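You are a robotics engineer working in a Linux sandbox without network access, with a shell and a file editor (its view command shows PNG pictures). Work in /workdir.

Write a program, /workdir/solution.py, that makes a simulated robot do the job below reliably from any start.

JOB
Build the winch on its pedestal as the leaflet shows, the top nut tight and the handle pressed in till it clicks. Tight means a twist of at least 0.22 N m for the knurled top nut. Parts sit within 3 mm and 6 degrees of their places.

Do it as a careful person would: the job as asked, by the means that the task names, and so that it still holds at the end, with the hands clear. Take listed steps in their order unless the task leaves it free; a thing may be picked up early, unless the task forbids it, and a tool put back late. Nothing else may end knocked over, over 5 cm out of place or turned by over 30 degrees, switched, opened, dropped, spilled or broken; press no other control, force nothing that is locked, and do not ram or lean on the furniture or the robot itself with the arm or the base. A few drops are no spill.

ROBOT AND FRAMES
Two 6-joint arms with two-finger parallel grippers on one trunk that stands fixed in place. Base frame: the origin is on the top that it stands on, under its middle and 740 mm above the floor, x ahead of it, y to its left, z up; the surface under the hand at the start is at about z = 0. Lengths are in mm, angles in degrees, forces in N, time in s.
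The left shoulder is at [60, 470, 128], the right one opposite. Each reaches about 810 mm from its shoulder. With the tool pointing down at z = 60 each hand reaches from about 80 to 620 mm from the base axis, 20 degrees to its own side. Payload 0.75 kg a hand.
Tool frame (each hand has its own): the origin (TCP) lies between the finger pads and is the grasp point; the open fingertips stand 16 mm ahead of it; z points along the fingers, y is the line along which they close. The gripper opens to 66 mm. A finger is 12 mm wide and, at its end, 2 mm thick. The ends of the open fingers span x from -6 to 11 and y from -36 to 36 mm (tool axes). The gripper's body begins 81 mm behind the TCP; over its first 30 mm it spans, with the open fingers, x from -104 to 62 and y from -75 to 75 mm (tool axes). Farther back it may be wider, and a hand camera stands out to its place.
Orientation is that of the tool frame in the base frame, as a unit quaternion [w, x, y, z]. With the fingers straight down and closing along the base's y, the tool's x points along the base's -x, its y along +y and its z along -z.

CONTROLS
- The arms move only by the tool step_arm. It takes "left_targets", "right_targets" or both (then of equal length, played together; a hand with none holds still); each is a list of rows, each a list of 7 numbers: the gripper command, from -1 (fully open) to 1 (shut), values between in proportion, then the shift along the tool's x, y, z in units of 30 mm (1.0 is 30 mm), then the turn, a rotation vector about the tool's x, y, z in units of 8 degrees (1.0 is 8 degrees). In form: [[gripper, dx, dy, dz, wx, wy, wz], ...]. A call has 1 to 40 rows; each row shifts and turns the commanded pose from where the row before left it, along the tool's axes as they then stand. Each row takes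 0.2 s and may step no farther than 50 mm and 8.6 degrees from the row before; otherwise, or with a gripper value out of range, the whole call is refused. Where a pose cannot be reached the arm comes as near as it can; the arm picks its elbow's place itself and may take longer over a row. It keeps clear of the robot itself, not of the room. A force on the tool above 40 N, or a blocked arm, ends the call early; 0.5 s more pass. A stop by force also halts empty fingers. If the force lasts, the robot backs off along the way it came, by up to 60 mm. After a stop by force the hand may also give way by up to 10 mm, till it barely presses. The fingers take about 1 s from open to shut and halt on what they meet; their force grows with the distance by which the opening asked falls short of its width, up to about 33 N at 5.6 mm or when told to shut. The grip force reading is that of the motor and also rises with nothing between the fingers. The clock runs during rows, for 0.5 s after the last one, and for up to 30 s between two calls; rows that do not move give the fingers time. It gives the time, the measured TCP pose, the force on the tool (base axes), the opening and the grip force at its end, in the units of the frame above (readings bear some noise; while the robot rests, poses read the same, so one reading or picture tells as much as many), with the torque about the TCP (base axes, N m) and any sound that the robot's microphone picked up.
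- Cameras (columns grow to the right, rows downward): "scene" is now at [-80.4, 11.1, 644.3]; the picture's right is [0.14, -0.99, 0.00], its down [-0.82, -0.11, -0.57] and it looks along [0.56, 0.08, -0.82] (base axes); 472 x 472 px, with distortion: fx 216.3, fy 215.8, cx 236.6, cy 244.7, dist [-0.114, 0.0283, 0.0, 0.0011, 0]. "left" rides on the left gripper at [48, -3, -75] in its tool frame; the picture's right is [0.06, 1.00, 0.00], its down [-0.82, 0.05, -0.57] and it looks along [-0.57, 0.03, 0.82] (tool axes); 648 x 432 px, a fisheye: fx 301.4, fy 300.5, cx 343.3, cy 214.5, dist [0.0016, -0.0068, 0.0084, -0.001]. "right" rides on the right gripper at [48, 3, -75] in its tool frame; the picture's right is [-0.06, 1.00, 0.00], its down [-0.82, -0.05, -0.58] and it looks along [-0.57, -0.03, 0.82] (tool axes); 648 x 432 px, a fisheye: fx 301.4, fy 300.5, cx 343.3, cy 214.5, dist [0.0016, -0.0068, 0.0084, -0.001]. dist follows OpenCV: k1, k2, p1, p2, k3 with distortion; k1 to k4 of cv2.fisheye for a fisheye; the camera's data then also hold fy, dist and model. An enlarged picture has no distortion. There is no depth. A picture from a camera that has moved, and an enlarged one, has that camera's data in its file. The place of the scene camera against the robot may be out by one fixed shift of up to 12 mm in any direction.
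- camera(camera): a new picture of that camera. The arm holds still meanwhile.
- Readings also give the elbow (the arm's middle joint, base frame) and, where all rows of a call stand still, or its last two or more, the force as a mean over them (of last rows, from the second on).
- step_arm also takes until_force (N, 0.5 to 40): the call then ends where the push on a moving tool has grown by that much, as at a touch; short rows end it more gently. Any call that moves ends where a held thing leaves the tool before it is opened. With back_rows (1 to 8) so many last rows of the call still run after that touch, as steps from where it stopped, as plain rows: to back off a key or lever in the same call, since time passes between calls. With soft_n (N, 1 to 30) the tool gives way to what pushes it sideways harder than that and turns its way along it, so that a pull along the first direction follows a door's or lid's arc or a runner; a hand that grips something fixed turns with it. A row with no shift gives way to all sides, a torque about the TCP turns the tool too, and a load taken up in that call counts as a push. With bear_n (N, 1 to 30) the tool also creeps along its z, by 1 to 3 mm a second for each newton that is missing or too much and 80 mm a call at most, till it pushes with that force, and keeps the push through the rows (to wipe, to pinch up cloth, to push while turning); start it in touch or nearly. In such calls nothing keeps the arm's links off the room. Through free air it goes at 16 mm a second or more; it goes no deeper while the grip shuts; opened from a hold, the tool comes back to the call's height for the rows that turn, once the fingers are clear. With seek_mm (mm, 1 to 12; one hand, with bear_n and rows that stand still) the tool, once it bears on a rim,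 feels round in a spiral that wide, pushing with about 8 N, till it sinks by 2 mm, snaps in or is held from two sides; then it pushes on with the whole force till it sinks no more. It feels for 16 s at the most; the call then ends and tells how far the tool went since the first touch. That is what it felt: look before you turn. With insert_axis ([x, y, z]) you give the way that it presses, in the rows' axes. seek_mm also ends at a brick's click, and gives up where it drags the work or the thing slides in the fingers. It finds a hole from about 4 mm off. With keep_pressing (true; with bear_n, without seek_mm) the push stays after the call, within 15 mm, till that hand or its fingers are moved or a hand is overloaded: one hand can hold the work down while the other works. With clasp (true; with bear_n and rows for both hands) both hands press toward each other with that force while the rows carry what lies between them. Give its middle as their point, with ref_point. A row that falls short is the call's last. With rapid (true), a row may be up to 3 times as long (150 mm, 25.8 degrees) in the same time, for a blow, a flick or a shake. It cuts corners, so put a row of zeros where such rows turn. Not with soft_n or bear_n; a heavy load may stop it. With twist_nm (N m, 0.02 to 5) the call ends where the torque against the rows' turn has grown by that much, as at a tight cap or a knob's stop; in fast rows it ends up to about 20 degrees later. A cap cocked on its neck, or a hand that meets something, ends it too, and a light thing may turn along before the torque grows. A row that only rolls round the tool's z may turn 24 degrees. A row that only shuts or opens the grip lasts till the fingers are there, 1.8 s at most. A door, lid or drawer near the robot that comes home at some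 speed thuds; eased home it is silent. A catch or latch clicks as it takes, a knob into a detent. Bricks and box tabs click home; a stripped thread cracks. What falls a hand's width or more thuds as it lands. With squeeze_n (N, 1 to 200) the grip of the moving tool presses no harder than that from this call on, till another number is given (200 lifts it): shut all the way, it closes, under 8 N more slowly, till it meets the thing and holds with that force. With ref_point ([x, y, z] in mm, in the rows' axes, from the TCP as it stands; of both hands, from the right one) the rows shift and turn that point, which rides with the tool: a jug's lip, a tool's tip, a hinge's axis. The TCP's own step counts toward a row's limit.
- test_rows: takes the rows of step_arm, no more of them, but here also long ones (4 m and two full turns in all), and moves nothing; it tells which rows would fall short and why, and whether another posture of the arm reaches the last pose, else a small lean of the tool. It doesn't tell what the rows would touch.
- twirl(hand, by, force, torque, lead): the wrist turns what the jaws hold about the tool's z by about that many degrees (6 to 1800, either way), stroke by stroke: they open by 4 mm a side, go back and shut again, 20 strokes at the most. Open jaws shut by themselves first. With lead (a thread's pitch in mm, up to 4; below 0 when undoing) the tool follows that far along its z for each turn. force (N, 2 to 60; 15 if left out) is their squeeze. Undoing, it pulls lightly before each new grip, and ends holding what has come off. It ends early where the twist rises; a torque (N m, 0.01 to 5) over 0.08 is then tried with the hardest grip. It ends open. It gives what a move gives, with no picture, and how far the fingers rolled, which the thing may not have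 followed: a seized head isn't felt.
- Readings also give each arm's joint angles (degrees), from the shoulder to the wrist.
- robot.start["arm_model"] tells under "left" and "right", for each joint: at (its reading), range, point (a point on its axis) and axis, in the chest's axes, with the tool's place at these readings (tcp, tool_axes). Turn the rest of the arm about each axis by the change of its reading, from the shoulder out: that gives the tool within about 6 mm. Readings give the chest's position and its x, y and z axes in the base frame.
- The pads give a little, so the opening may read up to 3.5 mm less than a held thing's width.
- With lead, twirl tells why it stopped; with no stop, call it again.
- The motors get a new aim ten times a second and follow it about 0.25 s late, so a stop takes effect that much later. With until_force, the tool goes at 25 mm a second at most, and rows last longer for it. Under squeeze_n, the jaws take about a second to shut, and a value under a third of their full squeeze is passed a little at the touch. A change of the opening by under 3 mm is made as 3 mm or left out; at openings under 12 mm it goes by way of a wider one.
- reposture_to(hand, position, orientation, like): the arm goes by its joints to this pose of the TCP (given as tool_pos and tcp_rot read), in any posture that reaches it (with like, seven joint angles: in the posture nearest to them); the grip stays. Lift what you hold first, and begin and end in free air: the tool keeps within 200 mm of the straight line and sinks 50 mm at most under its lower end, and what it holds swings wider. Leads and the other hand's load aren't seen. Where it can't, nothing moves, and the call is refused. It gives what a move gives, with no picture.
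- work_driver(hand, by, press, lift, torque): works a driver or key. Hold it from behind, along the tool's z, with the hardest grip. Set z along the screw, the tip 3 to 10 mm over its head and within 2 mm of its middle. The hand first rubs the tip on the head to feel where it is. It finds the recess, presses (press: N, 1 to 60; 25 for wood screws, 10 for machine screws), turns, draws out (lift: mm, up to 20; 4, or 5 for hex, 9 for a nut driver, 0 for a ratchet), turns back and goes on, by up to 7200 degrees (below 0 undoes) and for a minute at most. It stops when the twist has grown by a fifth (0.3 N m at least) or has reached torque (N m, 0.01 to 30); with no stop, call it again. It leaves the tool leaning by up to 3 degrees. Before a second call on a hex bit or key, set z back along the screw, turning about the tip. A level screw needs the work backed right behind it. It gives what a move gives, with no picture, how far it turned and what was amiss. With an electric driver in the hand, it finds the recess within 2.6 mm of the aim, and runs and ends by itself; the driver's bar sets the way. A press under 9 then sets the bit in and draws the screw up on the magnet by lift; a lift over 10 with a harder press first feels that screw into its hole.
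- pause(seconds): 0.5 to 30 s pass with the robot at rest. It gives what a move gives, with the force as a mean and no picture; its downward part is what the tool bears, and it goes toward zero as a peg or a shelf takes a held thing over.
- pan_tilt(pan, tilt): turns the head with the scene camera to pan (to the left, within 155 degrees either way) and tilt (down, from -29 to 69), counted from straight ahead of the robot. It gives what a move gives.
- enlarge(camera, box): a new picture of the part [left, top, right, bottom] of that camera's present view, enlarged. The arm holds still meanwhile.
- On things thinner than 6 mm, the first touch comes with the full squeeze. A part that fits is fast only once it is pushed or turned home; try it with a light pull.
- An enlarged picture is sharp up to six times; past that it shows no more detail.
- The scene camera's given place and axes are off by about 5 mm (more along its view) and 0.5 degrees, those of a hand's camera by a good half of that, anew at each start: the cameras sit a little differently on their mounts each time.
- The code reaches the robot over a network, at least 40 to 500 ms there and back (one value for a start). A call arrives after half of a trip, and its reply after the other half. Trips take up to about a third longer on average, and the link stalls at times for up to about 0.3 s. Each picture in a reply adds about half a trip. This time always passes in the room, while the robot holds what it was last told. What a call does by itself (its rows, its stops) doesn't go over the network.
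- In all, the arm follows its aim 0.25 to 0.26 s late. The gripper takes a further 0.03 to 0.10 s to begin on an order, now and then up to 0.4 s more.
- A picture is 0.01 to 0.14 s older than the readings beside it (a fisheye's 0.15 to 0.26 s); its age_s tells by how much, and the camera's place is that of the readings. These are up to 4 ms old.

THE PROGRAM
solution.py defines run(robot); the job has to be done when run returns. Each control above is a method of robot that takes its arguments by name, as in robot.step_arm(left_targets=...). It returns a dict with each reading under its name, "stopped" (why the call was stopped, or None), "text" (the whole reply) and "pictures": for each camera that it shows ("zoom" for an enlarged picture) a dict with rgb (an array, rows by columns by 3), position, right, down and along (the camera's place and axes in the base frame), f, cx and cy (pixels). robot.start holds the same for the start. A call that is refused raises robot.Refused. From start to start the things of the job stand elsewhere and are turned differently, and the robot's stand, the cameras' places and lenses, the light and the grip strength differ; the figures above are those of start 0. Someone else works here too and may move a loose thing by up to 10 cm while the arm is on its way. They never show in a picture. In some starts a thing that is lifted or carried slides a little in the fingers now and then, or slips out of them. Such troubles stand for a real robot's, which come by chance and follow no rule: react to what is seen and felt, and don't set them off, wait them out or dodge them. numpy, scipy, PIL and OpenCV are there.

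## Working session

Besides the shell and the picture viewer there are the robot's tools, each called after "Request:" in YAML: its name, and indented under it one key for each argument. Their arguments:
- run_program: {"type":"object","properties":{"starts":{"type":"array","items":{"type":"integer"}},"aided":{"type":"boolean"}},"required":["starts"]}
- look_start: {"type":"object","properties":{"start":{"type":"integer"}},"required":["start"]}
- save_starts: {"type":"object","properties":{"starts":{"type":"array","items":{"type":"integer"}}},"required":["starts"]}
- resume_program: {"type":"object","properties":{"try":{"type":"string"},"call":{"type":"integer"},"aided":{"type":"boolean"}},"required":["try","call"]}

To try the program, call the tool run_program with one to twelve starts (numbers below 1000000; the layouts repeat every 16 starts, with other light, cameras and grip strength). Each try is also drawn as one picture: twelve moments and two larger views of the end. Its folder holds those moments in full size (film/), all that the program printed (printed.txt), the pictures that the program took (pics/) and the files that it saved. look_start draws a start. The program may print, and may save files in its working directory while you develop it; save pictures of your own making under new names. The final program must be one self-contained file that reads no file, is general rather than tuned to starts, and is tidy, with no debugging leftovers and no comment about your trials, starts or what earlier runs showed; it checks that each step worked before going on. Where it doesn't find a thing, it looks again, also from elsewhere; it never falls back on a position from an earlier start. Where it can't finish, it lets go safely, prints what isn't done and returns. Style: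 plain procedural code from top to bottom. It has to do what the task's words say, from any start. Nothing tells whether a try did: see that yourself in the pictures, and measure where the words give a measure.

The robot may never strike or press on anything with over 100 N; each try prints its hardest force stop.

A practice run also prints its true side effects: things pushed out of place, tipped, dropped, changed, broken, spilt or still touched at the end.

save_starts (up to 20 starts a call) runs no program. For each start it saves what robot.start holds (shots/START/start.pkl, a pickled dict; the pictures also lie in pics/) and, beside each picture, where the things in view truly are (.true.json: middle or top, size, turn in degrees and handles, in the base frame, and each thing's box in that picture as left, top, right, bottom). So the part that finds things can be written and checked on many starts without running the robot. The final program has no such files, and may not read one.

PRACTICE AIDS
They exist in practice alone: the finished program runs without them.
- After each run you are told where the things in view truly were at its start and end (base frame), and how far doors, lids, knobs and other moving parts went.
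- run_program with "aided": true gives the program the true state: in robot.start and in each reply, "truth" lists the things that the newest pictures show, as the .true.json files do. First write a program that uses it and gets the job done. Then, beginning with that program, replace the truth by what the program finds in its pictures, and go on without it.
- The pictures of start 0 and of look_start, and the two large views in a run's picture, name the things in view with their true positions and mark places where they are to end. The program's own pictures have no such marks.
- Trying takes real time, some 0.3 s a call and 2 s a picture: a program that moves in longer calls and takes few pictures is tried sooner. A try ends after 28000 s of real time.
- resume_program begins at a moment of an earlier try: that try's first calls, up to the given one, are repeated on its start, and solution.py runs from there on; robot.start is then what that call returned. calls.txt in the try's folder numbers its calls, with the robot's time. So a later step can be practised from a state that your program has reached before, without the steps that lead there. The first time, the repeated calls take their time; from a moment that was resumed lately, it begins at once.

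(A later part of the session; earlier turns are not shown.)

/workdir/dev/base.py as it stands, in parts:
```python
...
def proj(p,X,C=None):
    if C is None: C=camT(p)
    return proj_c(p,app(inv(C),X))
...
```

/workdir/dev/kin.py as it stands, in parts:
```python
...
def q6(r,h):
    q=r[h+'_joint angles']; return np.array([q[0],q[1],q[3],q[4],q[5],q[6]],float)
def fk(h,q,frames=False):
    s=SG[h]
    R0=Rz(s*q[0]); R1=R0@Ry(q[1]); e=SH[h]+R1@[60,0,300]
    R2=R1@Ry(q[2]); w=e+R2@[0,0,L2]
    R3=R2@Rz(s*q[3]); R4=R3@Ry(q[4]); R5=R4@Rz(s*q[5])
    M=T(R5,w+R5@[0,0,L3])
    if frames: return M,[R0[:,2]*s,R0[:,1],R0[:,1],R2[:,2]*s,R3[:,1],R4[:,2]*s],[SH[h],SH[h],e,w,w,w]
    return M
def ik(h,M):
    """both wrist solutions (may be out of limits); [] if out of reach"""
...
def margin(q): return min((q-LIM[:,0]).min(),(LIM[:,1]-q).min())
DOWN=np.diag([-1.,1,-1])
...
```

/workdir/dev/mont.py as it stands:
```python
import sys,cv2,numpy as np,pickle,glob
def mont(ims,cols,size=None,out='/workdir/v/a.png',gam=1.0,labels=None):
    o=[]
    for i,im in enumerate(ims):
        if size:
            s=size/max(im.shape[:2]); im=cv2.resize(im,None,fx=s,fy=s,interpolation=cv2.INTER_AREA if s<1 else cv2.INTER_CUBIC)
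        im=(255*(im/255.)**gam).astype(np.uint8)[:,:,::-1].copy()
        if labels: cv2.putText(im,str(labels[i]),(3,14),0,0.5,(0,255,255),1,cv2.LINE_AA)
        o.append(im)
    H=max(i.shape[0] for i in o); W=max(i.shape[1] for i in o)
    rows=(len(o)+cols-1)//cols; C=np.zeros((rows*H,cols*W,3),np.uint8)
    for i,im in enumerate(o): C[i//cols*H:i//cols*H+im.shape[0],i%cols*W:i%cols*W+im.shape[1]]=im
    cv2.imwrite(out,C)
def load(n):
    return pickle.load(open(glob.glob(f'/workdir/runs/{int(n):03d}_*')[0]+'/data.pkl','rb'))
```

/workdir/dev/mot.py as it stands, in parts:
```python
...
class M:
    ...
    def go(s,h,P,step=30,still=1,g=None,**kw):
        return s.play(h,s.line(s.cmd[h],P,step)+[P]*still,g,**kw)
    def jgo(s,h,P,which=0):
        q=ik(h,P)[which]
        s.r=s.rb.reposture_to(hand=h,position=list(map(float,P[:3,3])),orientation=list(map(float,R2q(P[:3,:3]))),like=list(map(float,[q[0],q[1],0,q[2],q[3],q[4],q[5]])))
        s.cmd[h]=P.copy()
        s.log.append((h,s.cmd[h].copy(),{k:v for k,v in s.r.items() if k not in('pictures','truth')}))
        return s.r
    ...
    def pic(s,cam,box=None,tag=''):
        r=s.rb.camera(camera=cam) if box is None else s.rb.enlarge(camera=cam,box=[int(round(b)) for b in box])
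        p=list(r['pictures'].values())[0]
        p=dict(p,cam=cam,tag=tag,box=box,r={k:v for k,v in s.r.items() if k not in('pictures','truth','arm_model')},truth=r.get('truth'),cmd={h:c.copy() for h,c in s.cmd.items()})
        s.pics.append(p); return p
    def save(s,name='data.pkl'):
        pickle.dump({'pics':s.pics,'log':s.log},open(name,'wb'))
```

View /workdir/v/a.png

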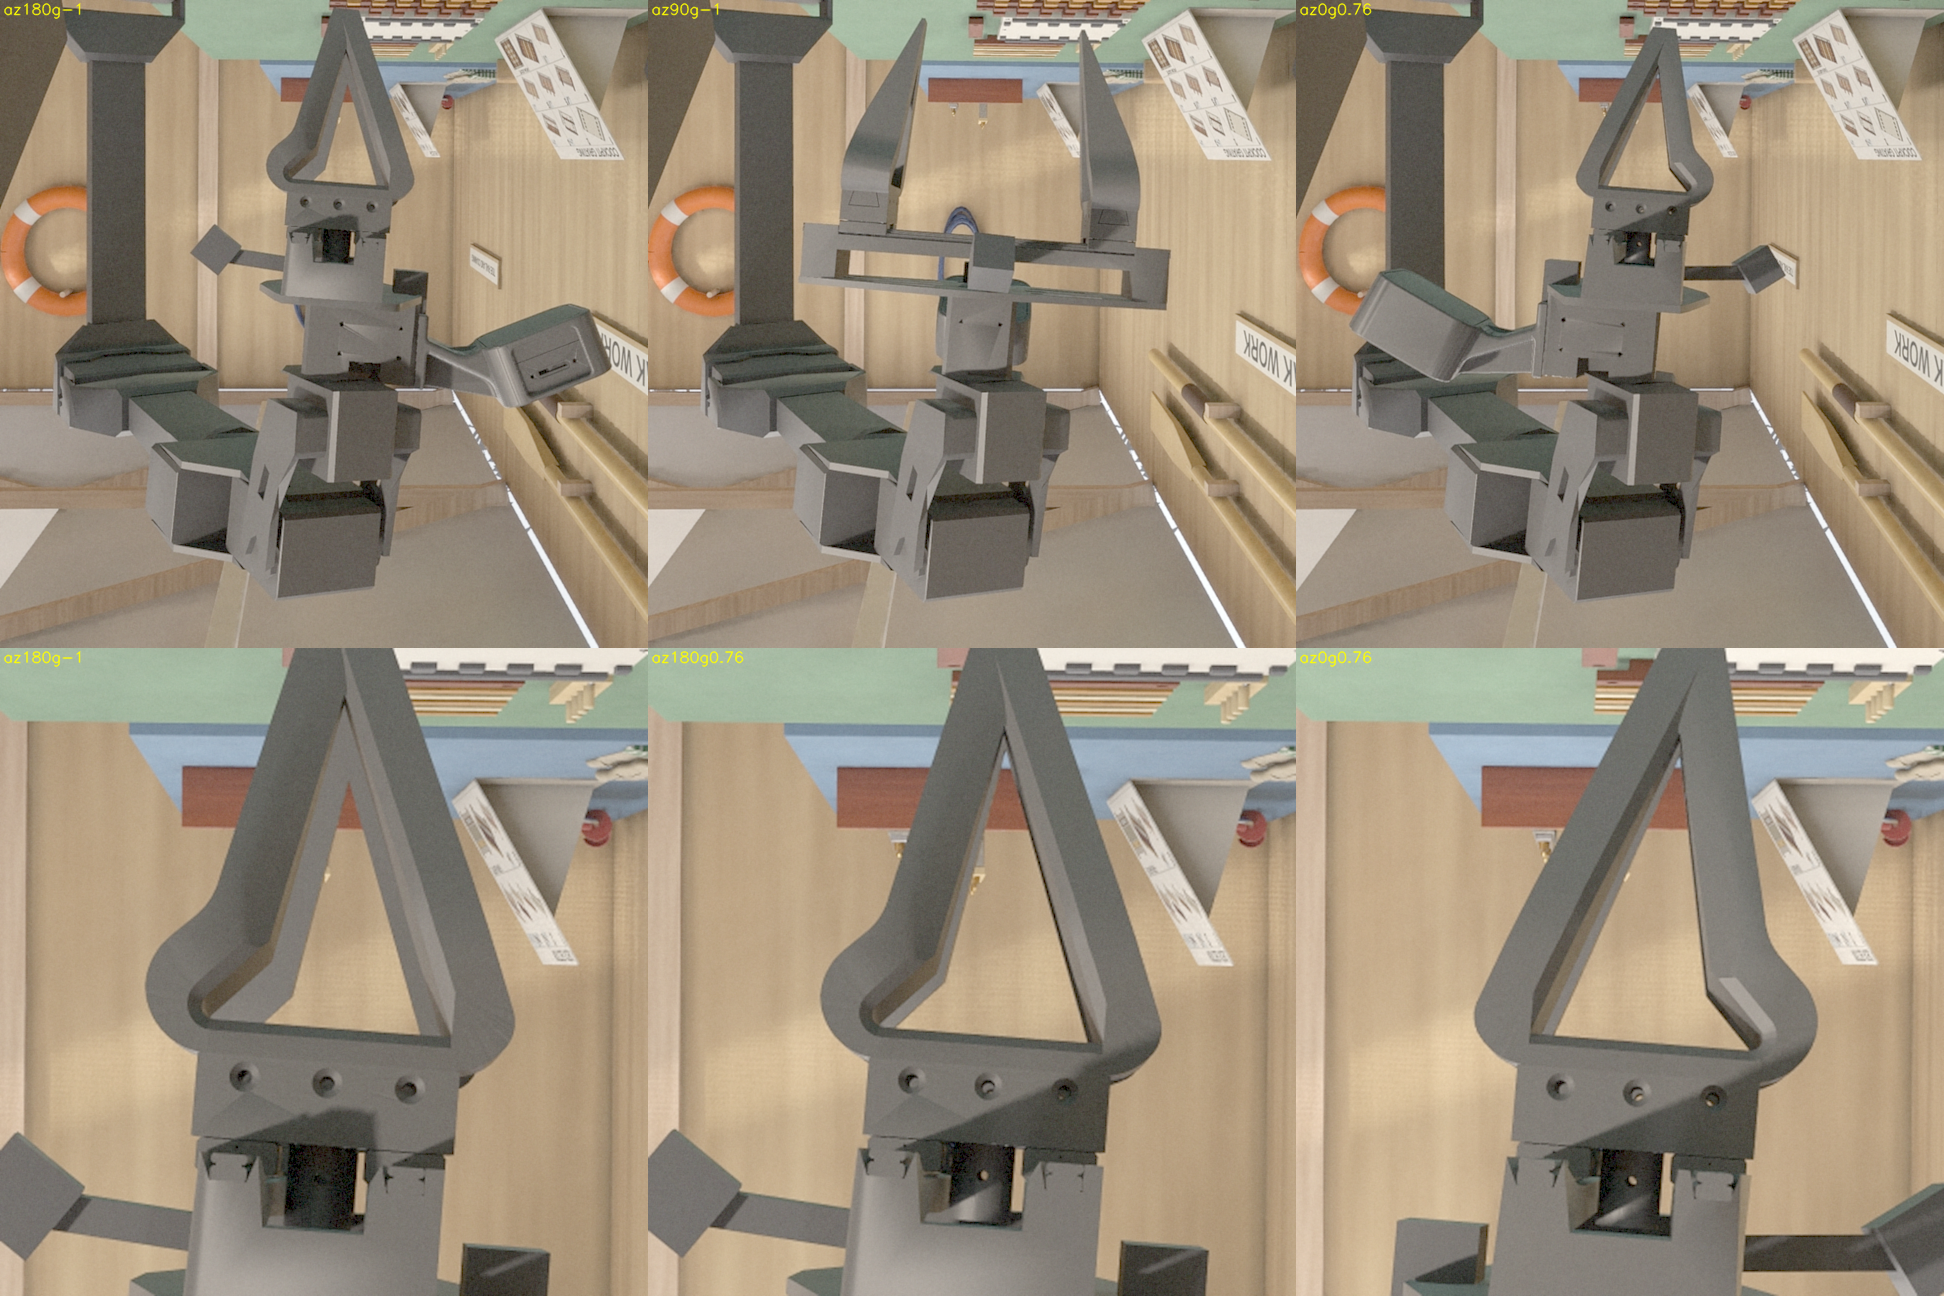

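```bash
cd /workdir; cat >> dev/mot.py <<'EOF'

XC={'left':T(np.array([[0.056,0.998,0.0],[-0.82,0.046,-0.574],[-0.57,0.032,0.819]]).T,[48,-3,-75]),
    'right':T(np.array([[-0.056,0.998,0.0],[-0.82,-0.046,-0.574],[-0.57,-0.032,0.819]]).T,[48,3,-75])}
for _h in XC:
    _U,_,_V=np.linalg.svd(XC[_h][:3,:3]); XC[_h][:3,:3]=_U@_V
def hand_pts(w):
    P=[]
    for z,x0,x1,t in ((16,-3,8,2),(5,-7,11,6),(-10,-12,15,11),(-28,-19,21,18),(-45,-26,29,24),(-62,-19,19,24)):
        P+=[[x,s*(w/2+d),z] for x in (x0,x1) for d in (0,t) for s in (-1,1)]
    P+=[[x,y,z] for x,z in ((19,-70),(-19,-70),(30,-94),(-30,-94)) for y in np.linspace(-75,75,9)]
    P+=[[x,y,z] for x,z in ((-87,-90),(-95,-93),(-104,-113),(-68,-130),(-55,-106),(-35,-100)) for y in (-22,0,22)]
    P+=[[x,y,z] for x,z in ((54,-70),(63,-83),(50,-93),(41,-80)) for y in (-10,0,10)]
    P+=[[35*np.cos(a),35*np.sin(a),z] for a in np.arange(8)*np.pi/4 for z in (-125,-160,-200,-235)]
    return np.array(P,float)
def clearance(h,P,q,obs,w=66):
    X=app(P,hand_pts(w)); _,_,O=fk(h,q,True)
    F=np.array([O[2]+(O[3]-O[2])*k for k in np.linspace(0,1,8)])
    X=np.vstack([X,F]); rad=np.r_[np.zeros(len(X)-8),np.full(8,40)]
    d=X[:,2].copy()
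    for (x,y,r,t) in obs:
        a=np.hypot(X[:,0]-x,X[:,1]-y)-r; b=X[:,2]-t
        d=np.minimum(d,np.where((a>0)&(b>0),np.hypot(a,b),np.maximum(a,b)))
    return (d-rad).min()
def look_pose(h,X,az,el,dist,obs,q0=None,minc=35):
    a,e=np.radians([az,el]); z=-np.array([np.cos(e)*np.cos(a),np.cos(e)*np.sin(a),np.sin(e)])
    x0=np.array([-np.sin(a),np.cos(a),0]); best=None
    for roll in range(0,360,15):
        R=np.array([x0,np.cross(z,x0),z]).T@Rz(roll)
        P=T(R,np.array(X)-z*dist)@inv(XC[h])
        for k,q in enumerate(ik(h,P)[:1]):
            if margin(q)<8 or abs(q[4])<15: continue
            c=clearance(h,P,q,obs)
            if c<minc: continue
            sc=min(c,60)-0.1*np.abs(q-(q0 if q0 is not None else q*[1,1,1,0,1,0])).sum()
            if best is None or sc>best[0]: best=(sc,P,q)
    return best and best[1]
def zoom_at(m,cam,ref,X,half,tag=''):
    u=proj(ref,X); H,W=ref['rgb'].shape[:2]
    u=np.clip(u,[half,half],[W-half,H-half])
    return m.pic(cam,[u[0]-half,u[1]-half,u[0]+half,u[1]+half],tag)
def hop(m,h,P,z=330):
    A=m.cmd[h].copy(); B=P.copy()
    def up(A):
        U=A.copy()
        for zz in np.arange(z,A[2,3],-10):
            U[2,3]=zz
            s=ik(h,U)
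            if s and margin(s[0])>2: return U
        return A
    m.go(h,up(A),step=45); m.jgo(h,up(B)); m.go(h,P,step=40,still=3)
EOF
cat > solution.py <<'EOF'
import sys; sys.path.insert(0,'/workdir/dev')
from mot import *
def run(robot):
    m=M(robot)
    obs=[(350,-80,110,40),(350,-80,20,200),(299,147,62,100),(445,-195,20,135),(445,330,30,130),(445,200,60,50)]+[(680,y,60,300) for y in range(-230,150,50)]+[(-60,0,70,700)]
    m.jgo('left',T(DOWN,[300,450,300]))
    m.r=robot.pan_tilt(pan=150,tilt=-20); m.pic('scene')
    def shots(h,name,X,size,views):
        for az,el,dist in views:
            P=look_pose(h,X,az,el,dist,obs,q6(m.r,h))
            if P is None: print('no',name,az,el); continue
            hop(m,h,P)
            ref=m.pic(h,tag='full '+name)
            p=zoom_at(m,h,ref,X,min(200,300*(size/2/dist+0.09)),f'{name} {az} {el}')
            if name=='ped': zoom_at(m,h,ref,[350,-80,30],70,f'pedz {az} {el}')
        for t in p['truth']:
            if t['name'] not in seen: seen.add(t['name']); print(t)
    seen=set()
    shots('right','ped',[350,-80,60],200,[(-90,89,290),(-90,60,270),(180,60,270),(-135,45,270),(-45,60,270),(-135,20,300),(180,20,300),(-90,20,300),(135,70,290)])
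    shots('right','cage',[139,-280,12],42,[(-90,89,170),(-45,25,170),(90,40,170)])
    shots('right','spacer',[267,-442,5],42,[(-90,89,170),(90,35,170)])
    shots('right','pawl',[272,-248,7],20,[(-90,89,150),(-120,40,150),(180,40,150)])
    shots('right','pin',[319,-367,15],30,[(-90,89,150),(180,40,150),(-90,30,150)])
    shots('right','gear',[540,-288,6],32,[(-90,89,170),(-90,40,170)])
    shots('right','rack',[445,-280,30],220,[(-90,89,260),(180,30,260),(-90,30,300)])
    shots('right','spindle',[445,-195,80],130,[(-90,89,200),(180,20,220)])
    hop(m,'right',T(DOWN,[300,-450,300]))
    shots('left','drum',[299,147,50],130,[(90,89,220),(90,50,220),(135,15,240),(90,10,240),(180,45,220)])
    shots('left','deep',[610,273,17],90,[(135,70,200),(135,20,200),(180,45,200)])
    shots('left','flat',[146,311,8],90,[(90,89,180),(45,30,180),(-90,45,180)])
    shots('left','ring',[88,103,5],60,[(90,89,180),(90,30,180)])
    shots('left','nut',[300,300,5],60,[(90,89,180),(135,30,180)])
    shots('left','feeder',[130,-80,5],90,[(90,89,180),(90,30,180),(60,45,180)])
    shots('left','handle',[445,240,50],240,[(90,89,280),(180,20,280),(90,30,300),(135,45,280)])
    m.save()
EOF
```

```text
(no output)
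```

Request:
run_program:
  starts: [2]
  aided: true

```text
start 2: the program ran to its end; ended at 292 s after 195 calls; force stops 0; side effects: none; picture: runs/007_start2/film.png
truly, at the start (base frame, mm): gear pin middle [319.0, -367.0, 15.0], turned 167.0 degrees; gear middle [540.0, -288.0, 6.0], turned -173.0 degrees; gear pin middle [545.0, 47.0, 15.0], turned -89.0 degrees; gear middle [507.0, -121.0, 6.0], turned -17.0 degrees; pawl middle [272.0, -248.0, 7.0], turned 91.0 degrees; pawl middle [344.0, -246.0, 7.0], turned 6.0 degrees; pawl middle [334.0, -152.0, 7.0], turned -161.0 degrees; pawl middle [250.0, -204.0, 7.0], turned -159.0 degrees; drum washer middle [445.0, -354.0, 15.0], turned -90.0 degrees; roller cage middle [441.0, 31.0, 12.0], turned -104.0 degrees; roller cage middle [139.0, -280.0, 12.0], turned -128.0 degrees; spacer middle [267.0, -442.0, 5.0], turned -159.0 degrees; drum middle [299.0, 147.0, 50.0], turned 152.0 degrees; deep jaw middle [610.0, 273.0, 17.0], turned 4.0 degrees; stripper ring middle [88.0, 103.0, 5.0], turned 174.0 degrees; flat jaw middle [146.0, 311.0, 8.0], turned 63.0 degrees
truly, at the end (base frame, mm): gear pin middle [319.0, -367.0, 15.0], turned 167.0 degrees; gear middle [540.0, -288.0, 6.0], turned -173.0 degrees; gear pin middle [545.0, 47.0, 15.0], turned -89.0 degrees; pawl middle [272.0, -248.0, 7.0], turned 91.0 degrees; pawl middle [344.0, -246.0, 7.0], turned 6.0 degrees; pawl middle [334.0, -152.0, 7.0], turned -161.0 degrees; pawl middle [250.0, -204.0, 7.0], turned -159.0 degrees; drum washer middle [445.0, -354.0, 15.0], turned -90.0 degrees; roller cage middle [441.0, 31.0, 12.0], turned -104.0 degrees; roller cage middle [139.0, -280.0, 12.0], turned -128.0 degrees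; spacer middle [267.0, -442.0, 5.0], turned -159.0 degrees; drum middle [299.0, 147.0, 50.0], turned 152.0 degrees; deep jaw middle [610.0, 273.0, 17.0], turned 4.0 degrees; stripper ring middle [88.0, 103.0, 5.0], turned 174.0 degrees; flat jaw middle [146.0, 311.0, 8.0], turned 63.0 degrees; feeder arm middle [134.0, -49.0, 5.0], turned 173.0 degrees
{'name': 'gear pin', 'centre': [319.0, -367.0, 15.0], 'size': [8.0, 8.0, 30.0], 'yaw': 167.0, 'tilt': 0, 'foot_top_z': [0.0, 30.0]}
{'name': 'gear', 'centre': [540.0, -288.0, 6.0], 'size': [32.0, 32.0, 12.0], 'yaw': -173.0, 'tilt': 0, 'foot_top_z': [0.0, 12.0]}
{'name': 'pawl', 'centre': [272.0, -248.0, 7.0], 'size': [17.0, 8.0, 14.0], 'yaw': 91.0, 'tilt': 0, 'foot_top_z': [0.0, 14.0]}
{'name': 'roller cage', 'centre': [441.0, 31.0, 12.0], 'size': [42.0, 42.0, 24.0], 'yaw': -104.0, 'tilt': 0, 'foot_top_z': [0.0, 24.0]}
{'name': 'spacer', 'centre': [267.0, -442.0, 5.0], 'size': [41.0, 41.0, 10.0], 'yaw': -159.0, 'tilt': 0, 'foot_top_z': [0.0, 10.0]}
{'name': 'drum', 'centre': [299.0, 147.0, 50.0], 'size': [120.0, 120.0, 99.0], 'yaw': 152.0, 'tilt': 0, 'foot_top_z': [0.0, 99.0]}
{'name': 'deep jaw', 'centre': [610.0, 273.0, 17.0], 'size': [84.0, 84.0, 34.0], 'yaw': 4.0, 'tilt': 0, 'foot_top_z': [0.0, 34.0]}
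{'name': 'flat jaw', 'centre': [146.0, 311.0, 8.0], 'size': [84.0, 84.0, 15.0], 'yaw': 63.0, 'tilt': 0, 'foot_top_z': [0.0, 15.0]}
{'name': 'feeder arm', 'centre': [134.0, -49.0, 5.0], 'size': [46.0, 80.0, 9.0], 'yaw': 173.0, 'tilt': 0, 'foot_top_z': [0.0, 9.0]}
{'name': 'knurled top nut', 'centre': [317.0, 301.0, 6.0], 'size': [50.0, 50.0, 12.0], 'yaw': -107.0, 'tilt': 0, 'foot_top_z': [0.0, 12.0]}
no cage -45 25
{'name': 'lock-in handle', 'centre': [460.0, 236.0, 69.0], 'size': [224.0, 32.0, 122.0], 'yaw': 90.0, 'tilt': 0, 'foot_top_z': [8.0, 130.0]}
no spacer 90 35
{'name': 'drum washer', 'centre': [445.0, -354.0, 15.0], 'size': [50.0, 50.0, 5.0], 'yaw': -90.0, 'tilt': 0, 'foot_top_z': [12.0, 17.0]}
{'name': 'spindle', 'centre': [445.0, -195.0, 65.0], 'size': [25.0, 25.0, 122.0], 'yaw': -90.0, 'tilt': 0, 'foot_top_z': [4.0, 126.0]}
no pawl -120 40
no pawl 180 40
{'name': 'stripper ring', 'centre': [88.0, 103.0, 5.0], 'size': [55.0, 55.0, 9.0], 'yaw': 174.0, 'tilt': 0, 'foot_top_z': [0.0, 9.0]}
no pin 180 40
no pin -90 30
{'name': 'leaflet', 'centre': [665.0, -44.0, 133.0], 'size': [420.0, 193.0, 265.0], 'yaw': -90.0, 'tilt': 0, 'foot_top_z': [0.0, 265.0]}
no deep 135 20
no deep 180 45
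{'name': 'steel parts dish', 'centre': [670.0, 550.0, 21.0], 'size': [150.0, 146.0, 42.0], 'yaw': -90.0, 'tilt': 0, 'foot_top_z': [0.0, 42.0]}
no flat 45 30
no ring 90 30
no nut 135 30
no feeder 90 30
no handle 180 20
```

```bash
cd /workdir/dev; python3 -c "
from mont import *
P=load(7)['pics']
for i,p in enumerate(P): p['i']=i
Z=[p for p in P if p['tag'].startswith('ped ')]
mont([p['rgb'] for p in Z],3,size=560,gam=0.7,labels=[str(p['i'])+' '+p['tag'] for p in Z])
Z=[p for p in P if p['tag'].split()[:1] and p['tag'].split()[0] in('drum','deep','flat','ring','nut','feeder')]
mont([p['rgb'] for p in Z],4,size=450,gam=0.6,labels=[str(p['i'])+' '+p['tag'] for p in Z],out='/workdir/v/b.png')
Z=[p for p in P if p['tag'].split()[:1] and p['tag'].split()[0] in('cage','spacer','pawl','pin','gear','rack','spindle','handle')]
mont([p['rgb'] for p in Z],4,size=450,gam=0.6,labels=[str(p['i'])+' '+p['tag'] for p in Z],out='/workdir/v/c.png')
"
```

```text
(no output)
```

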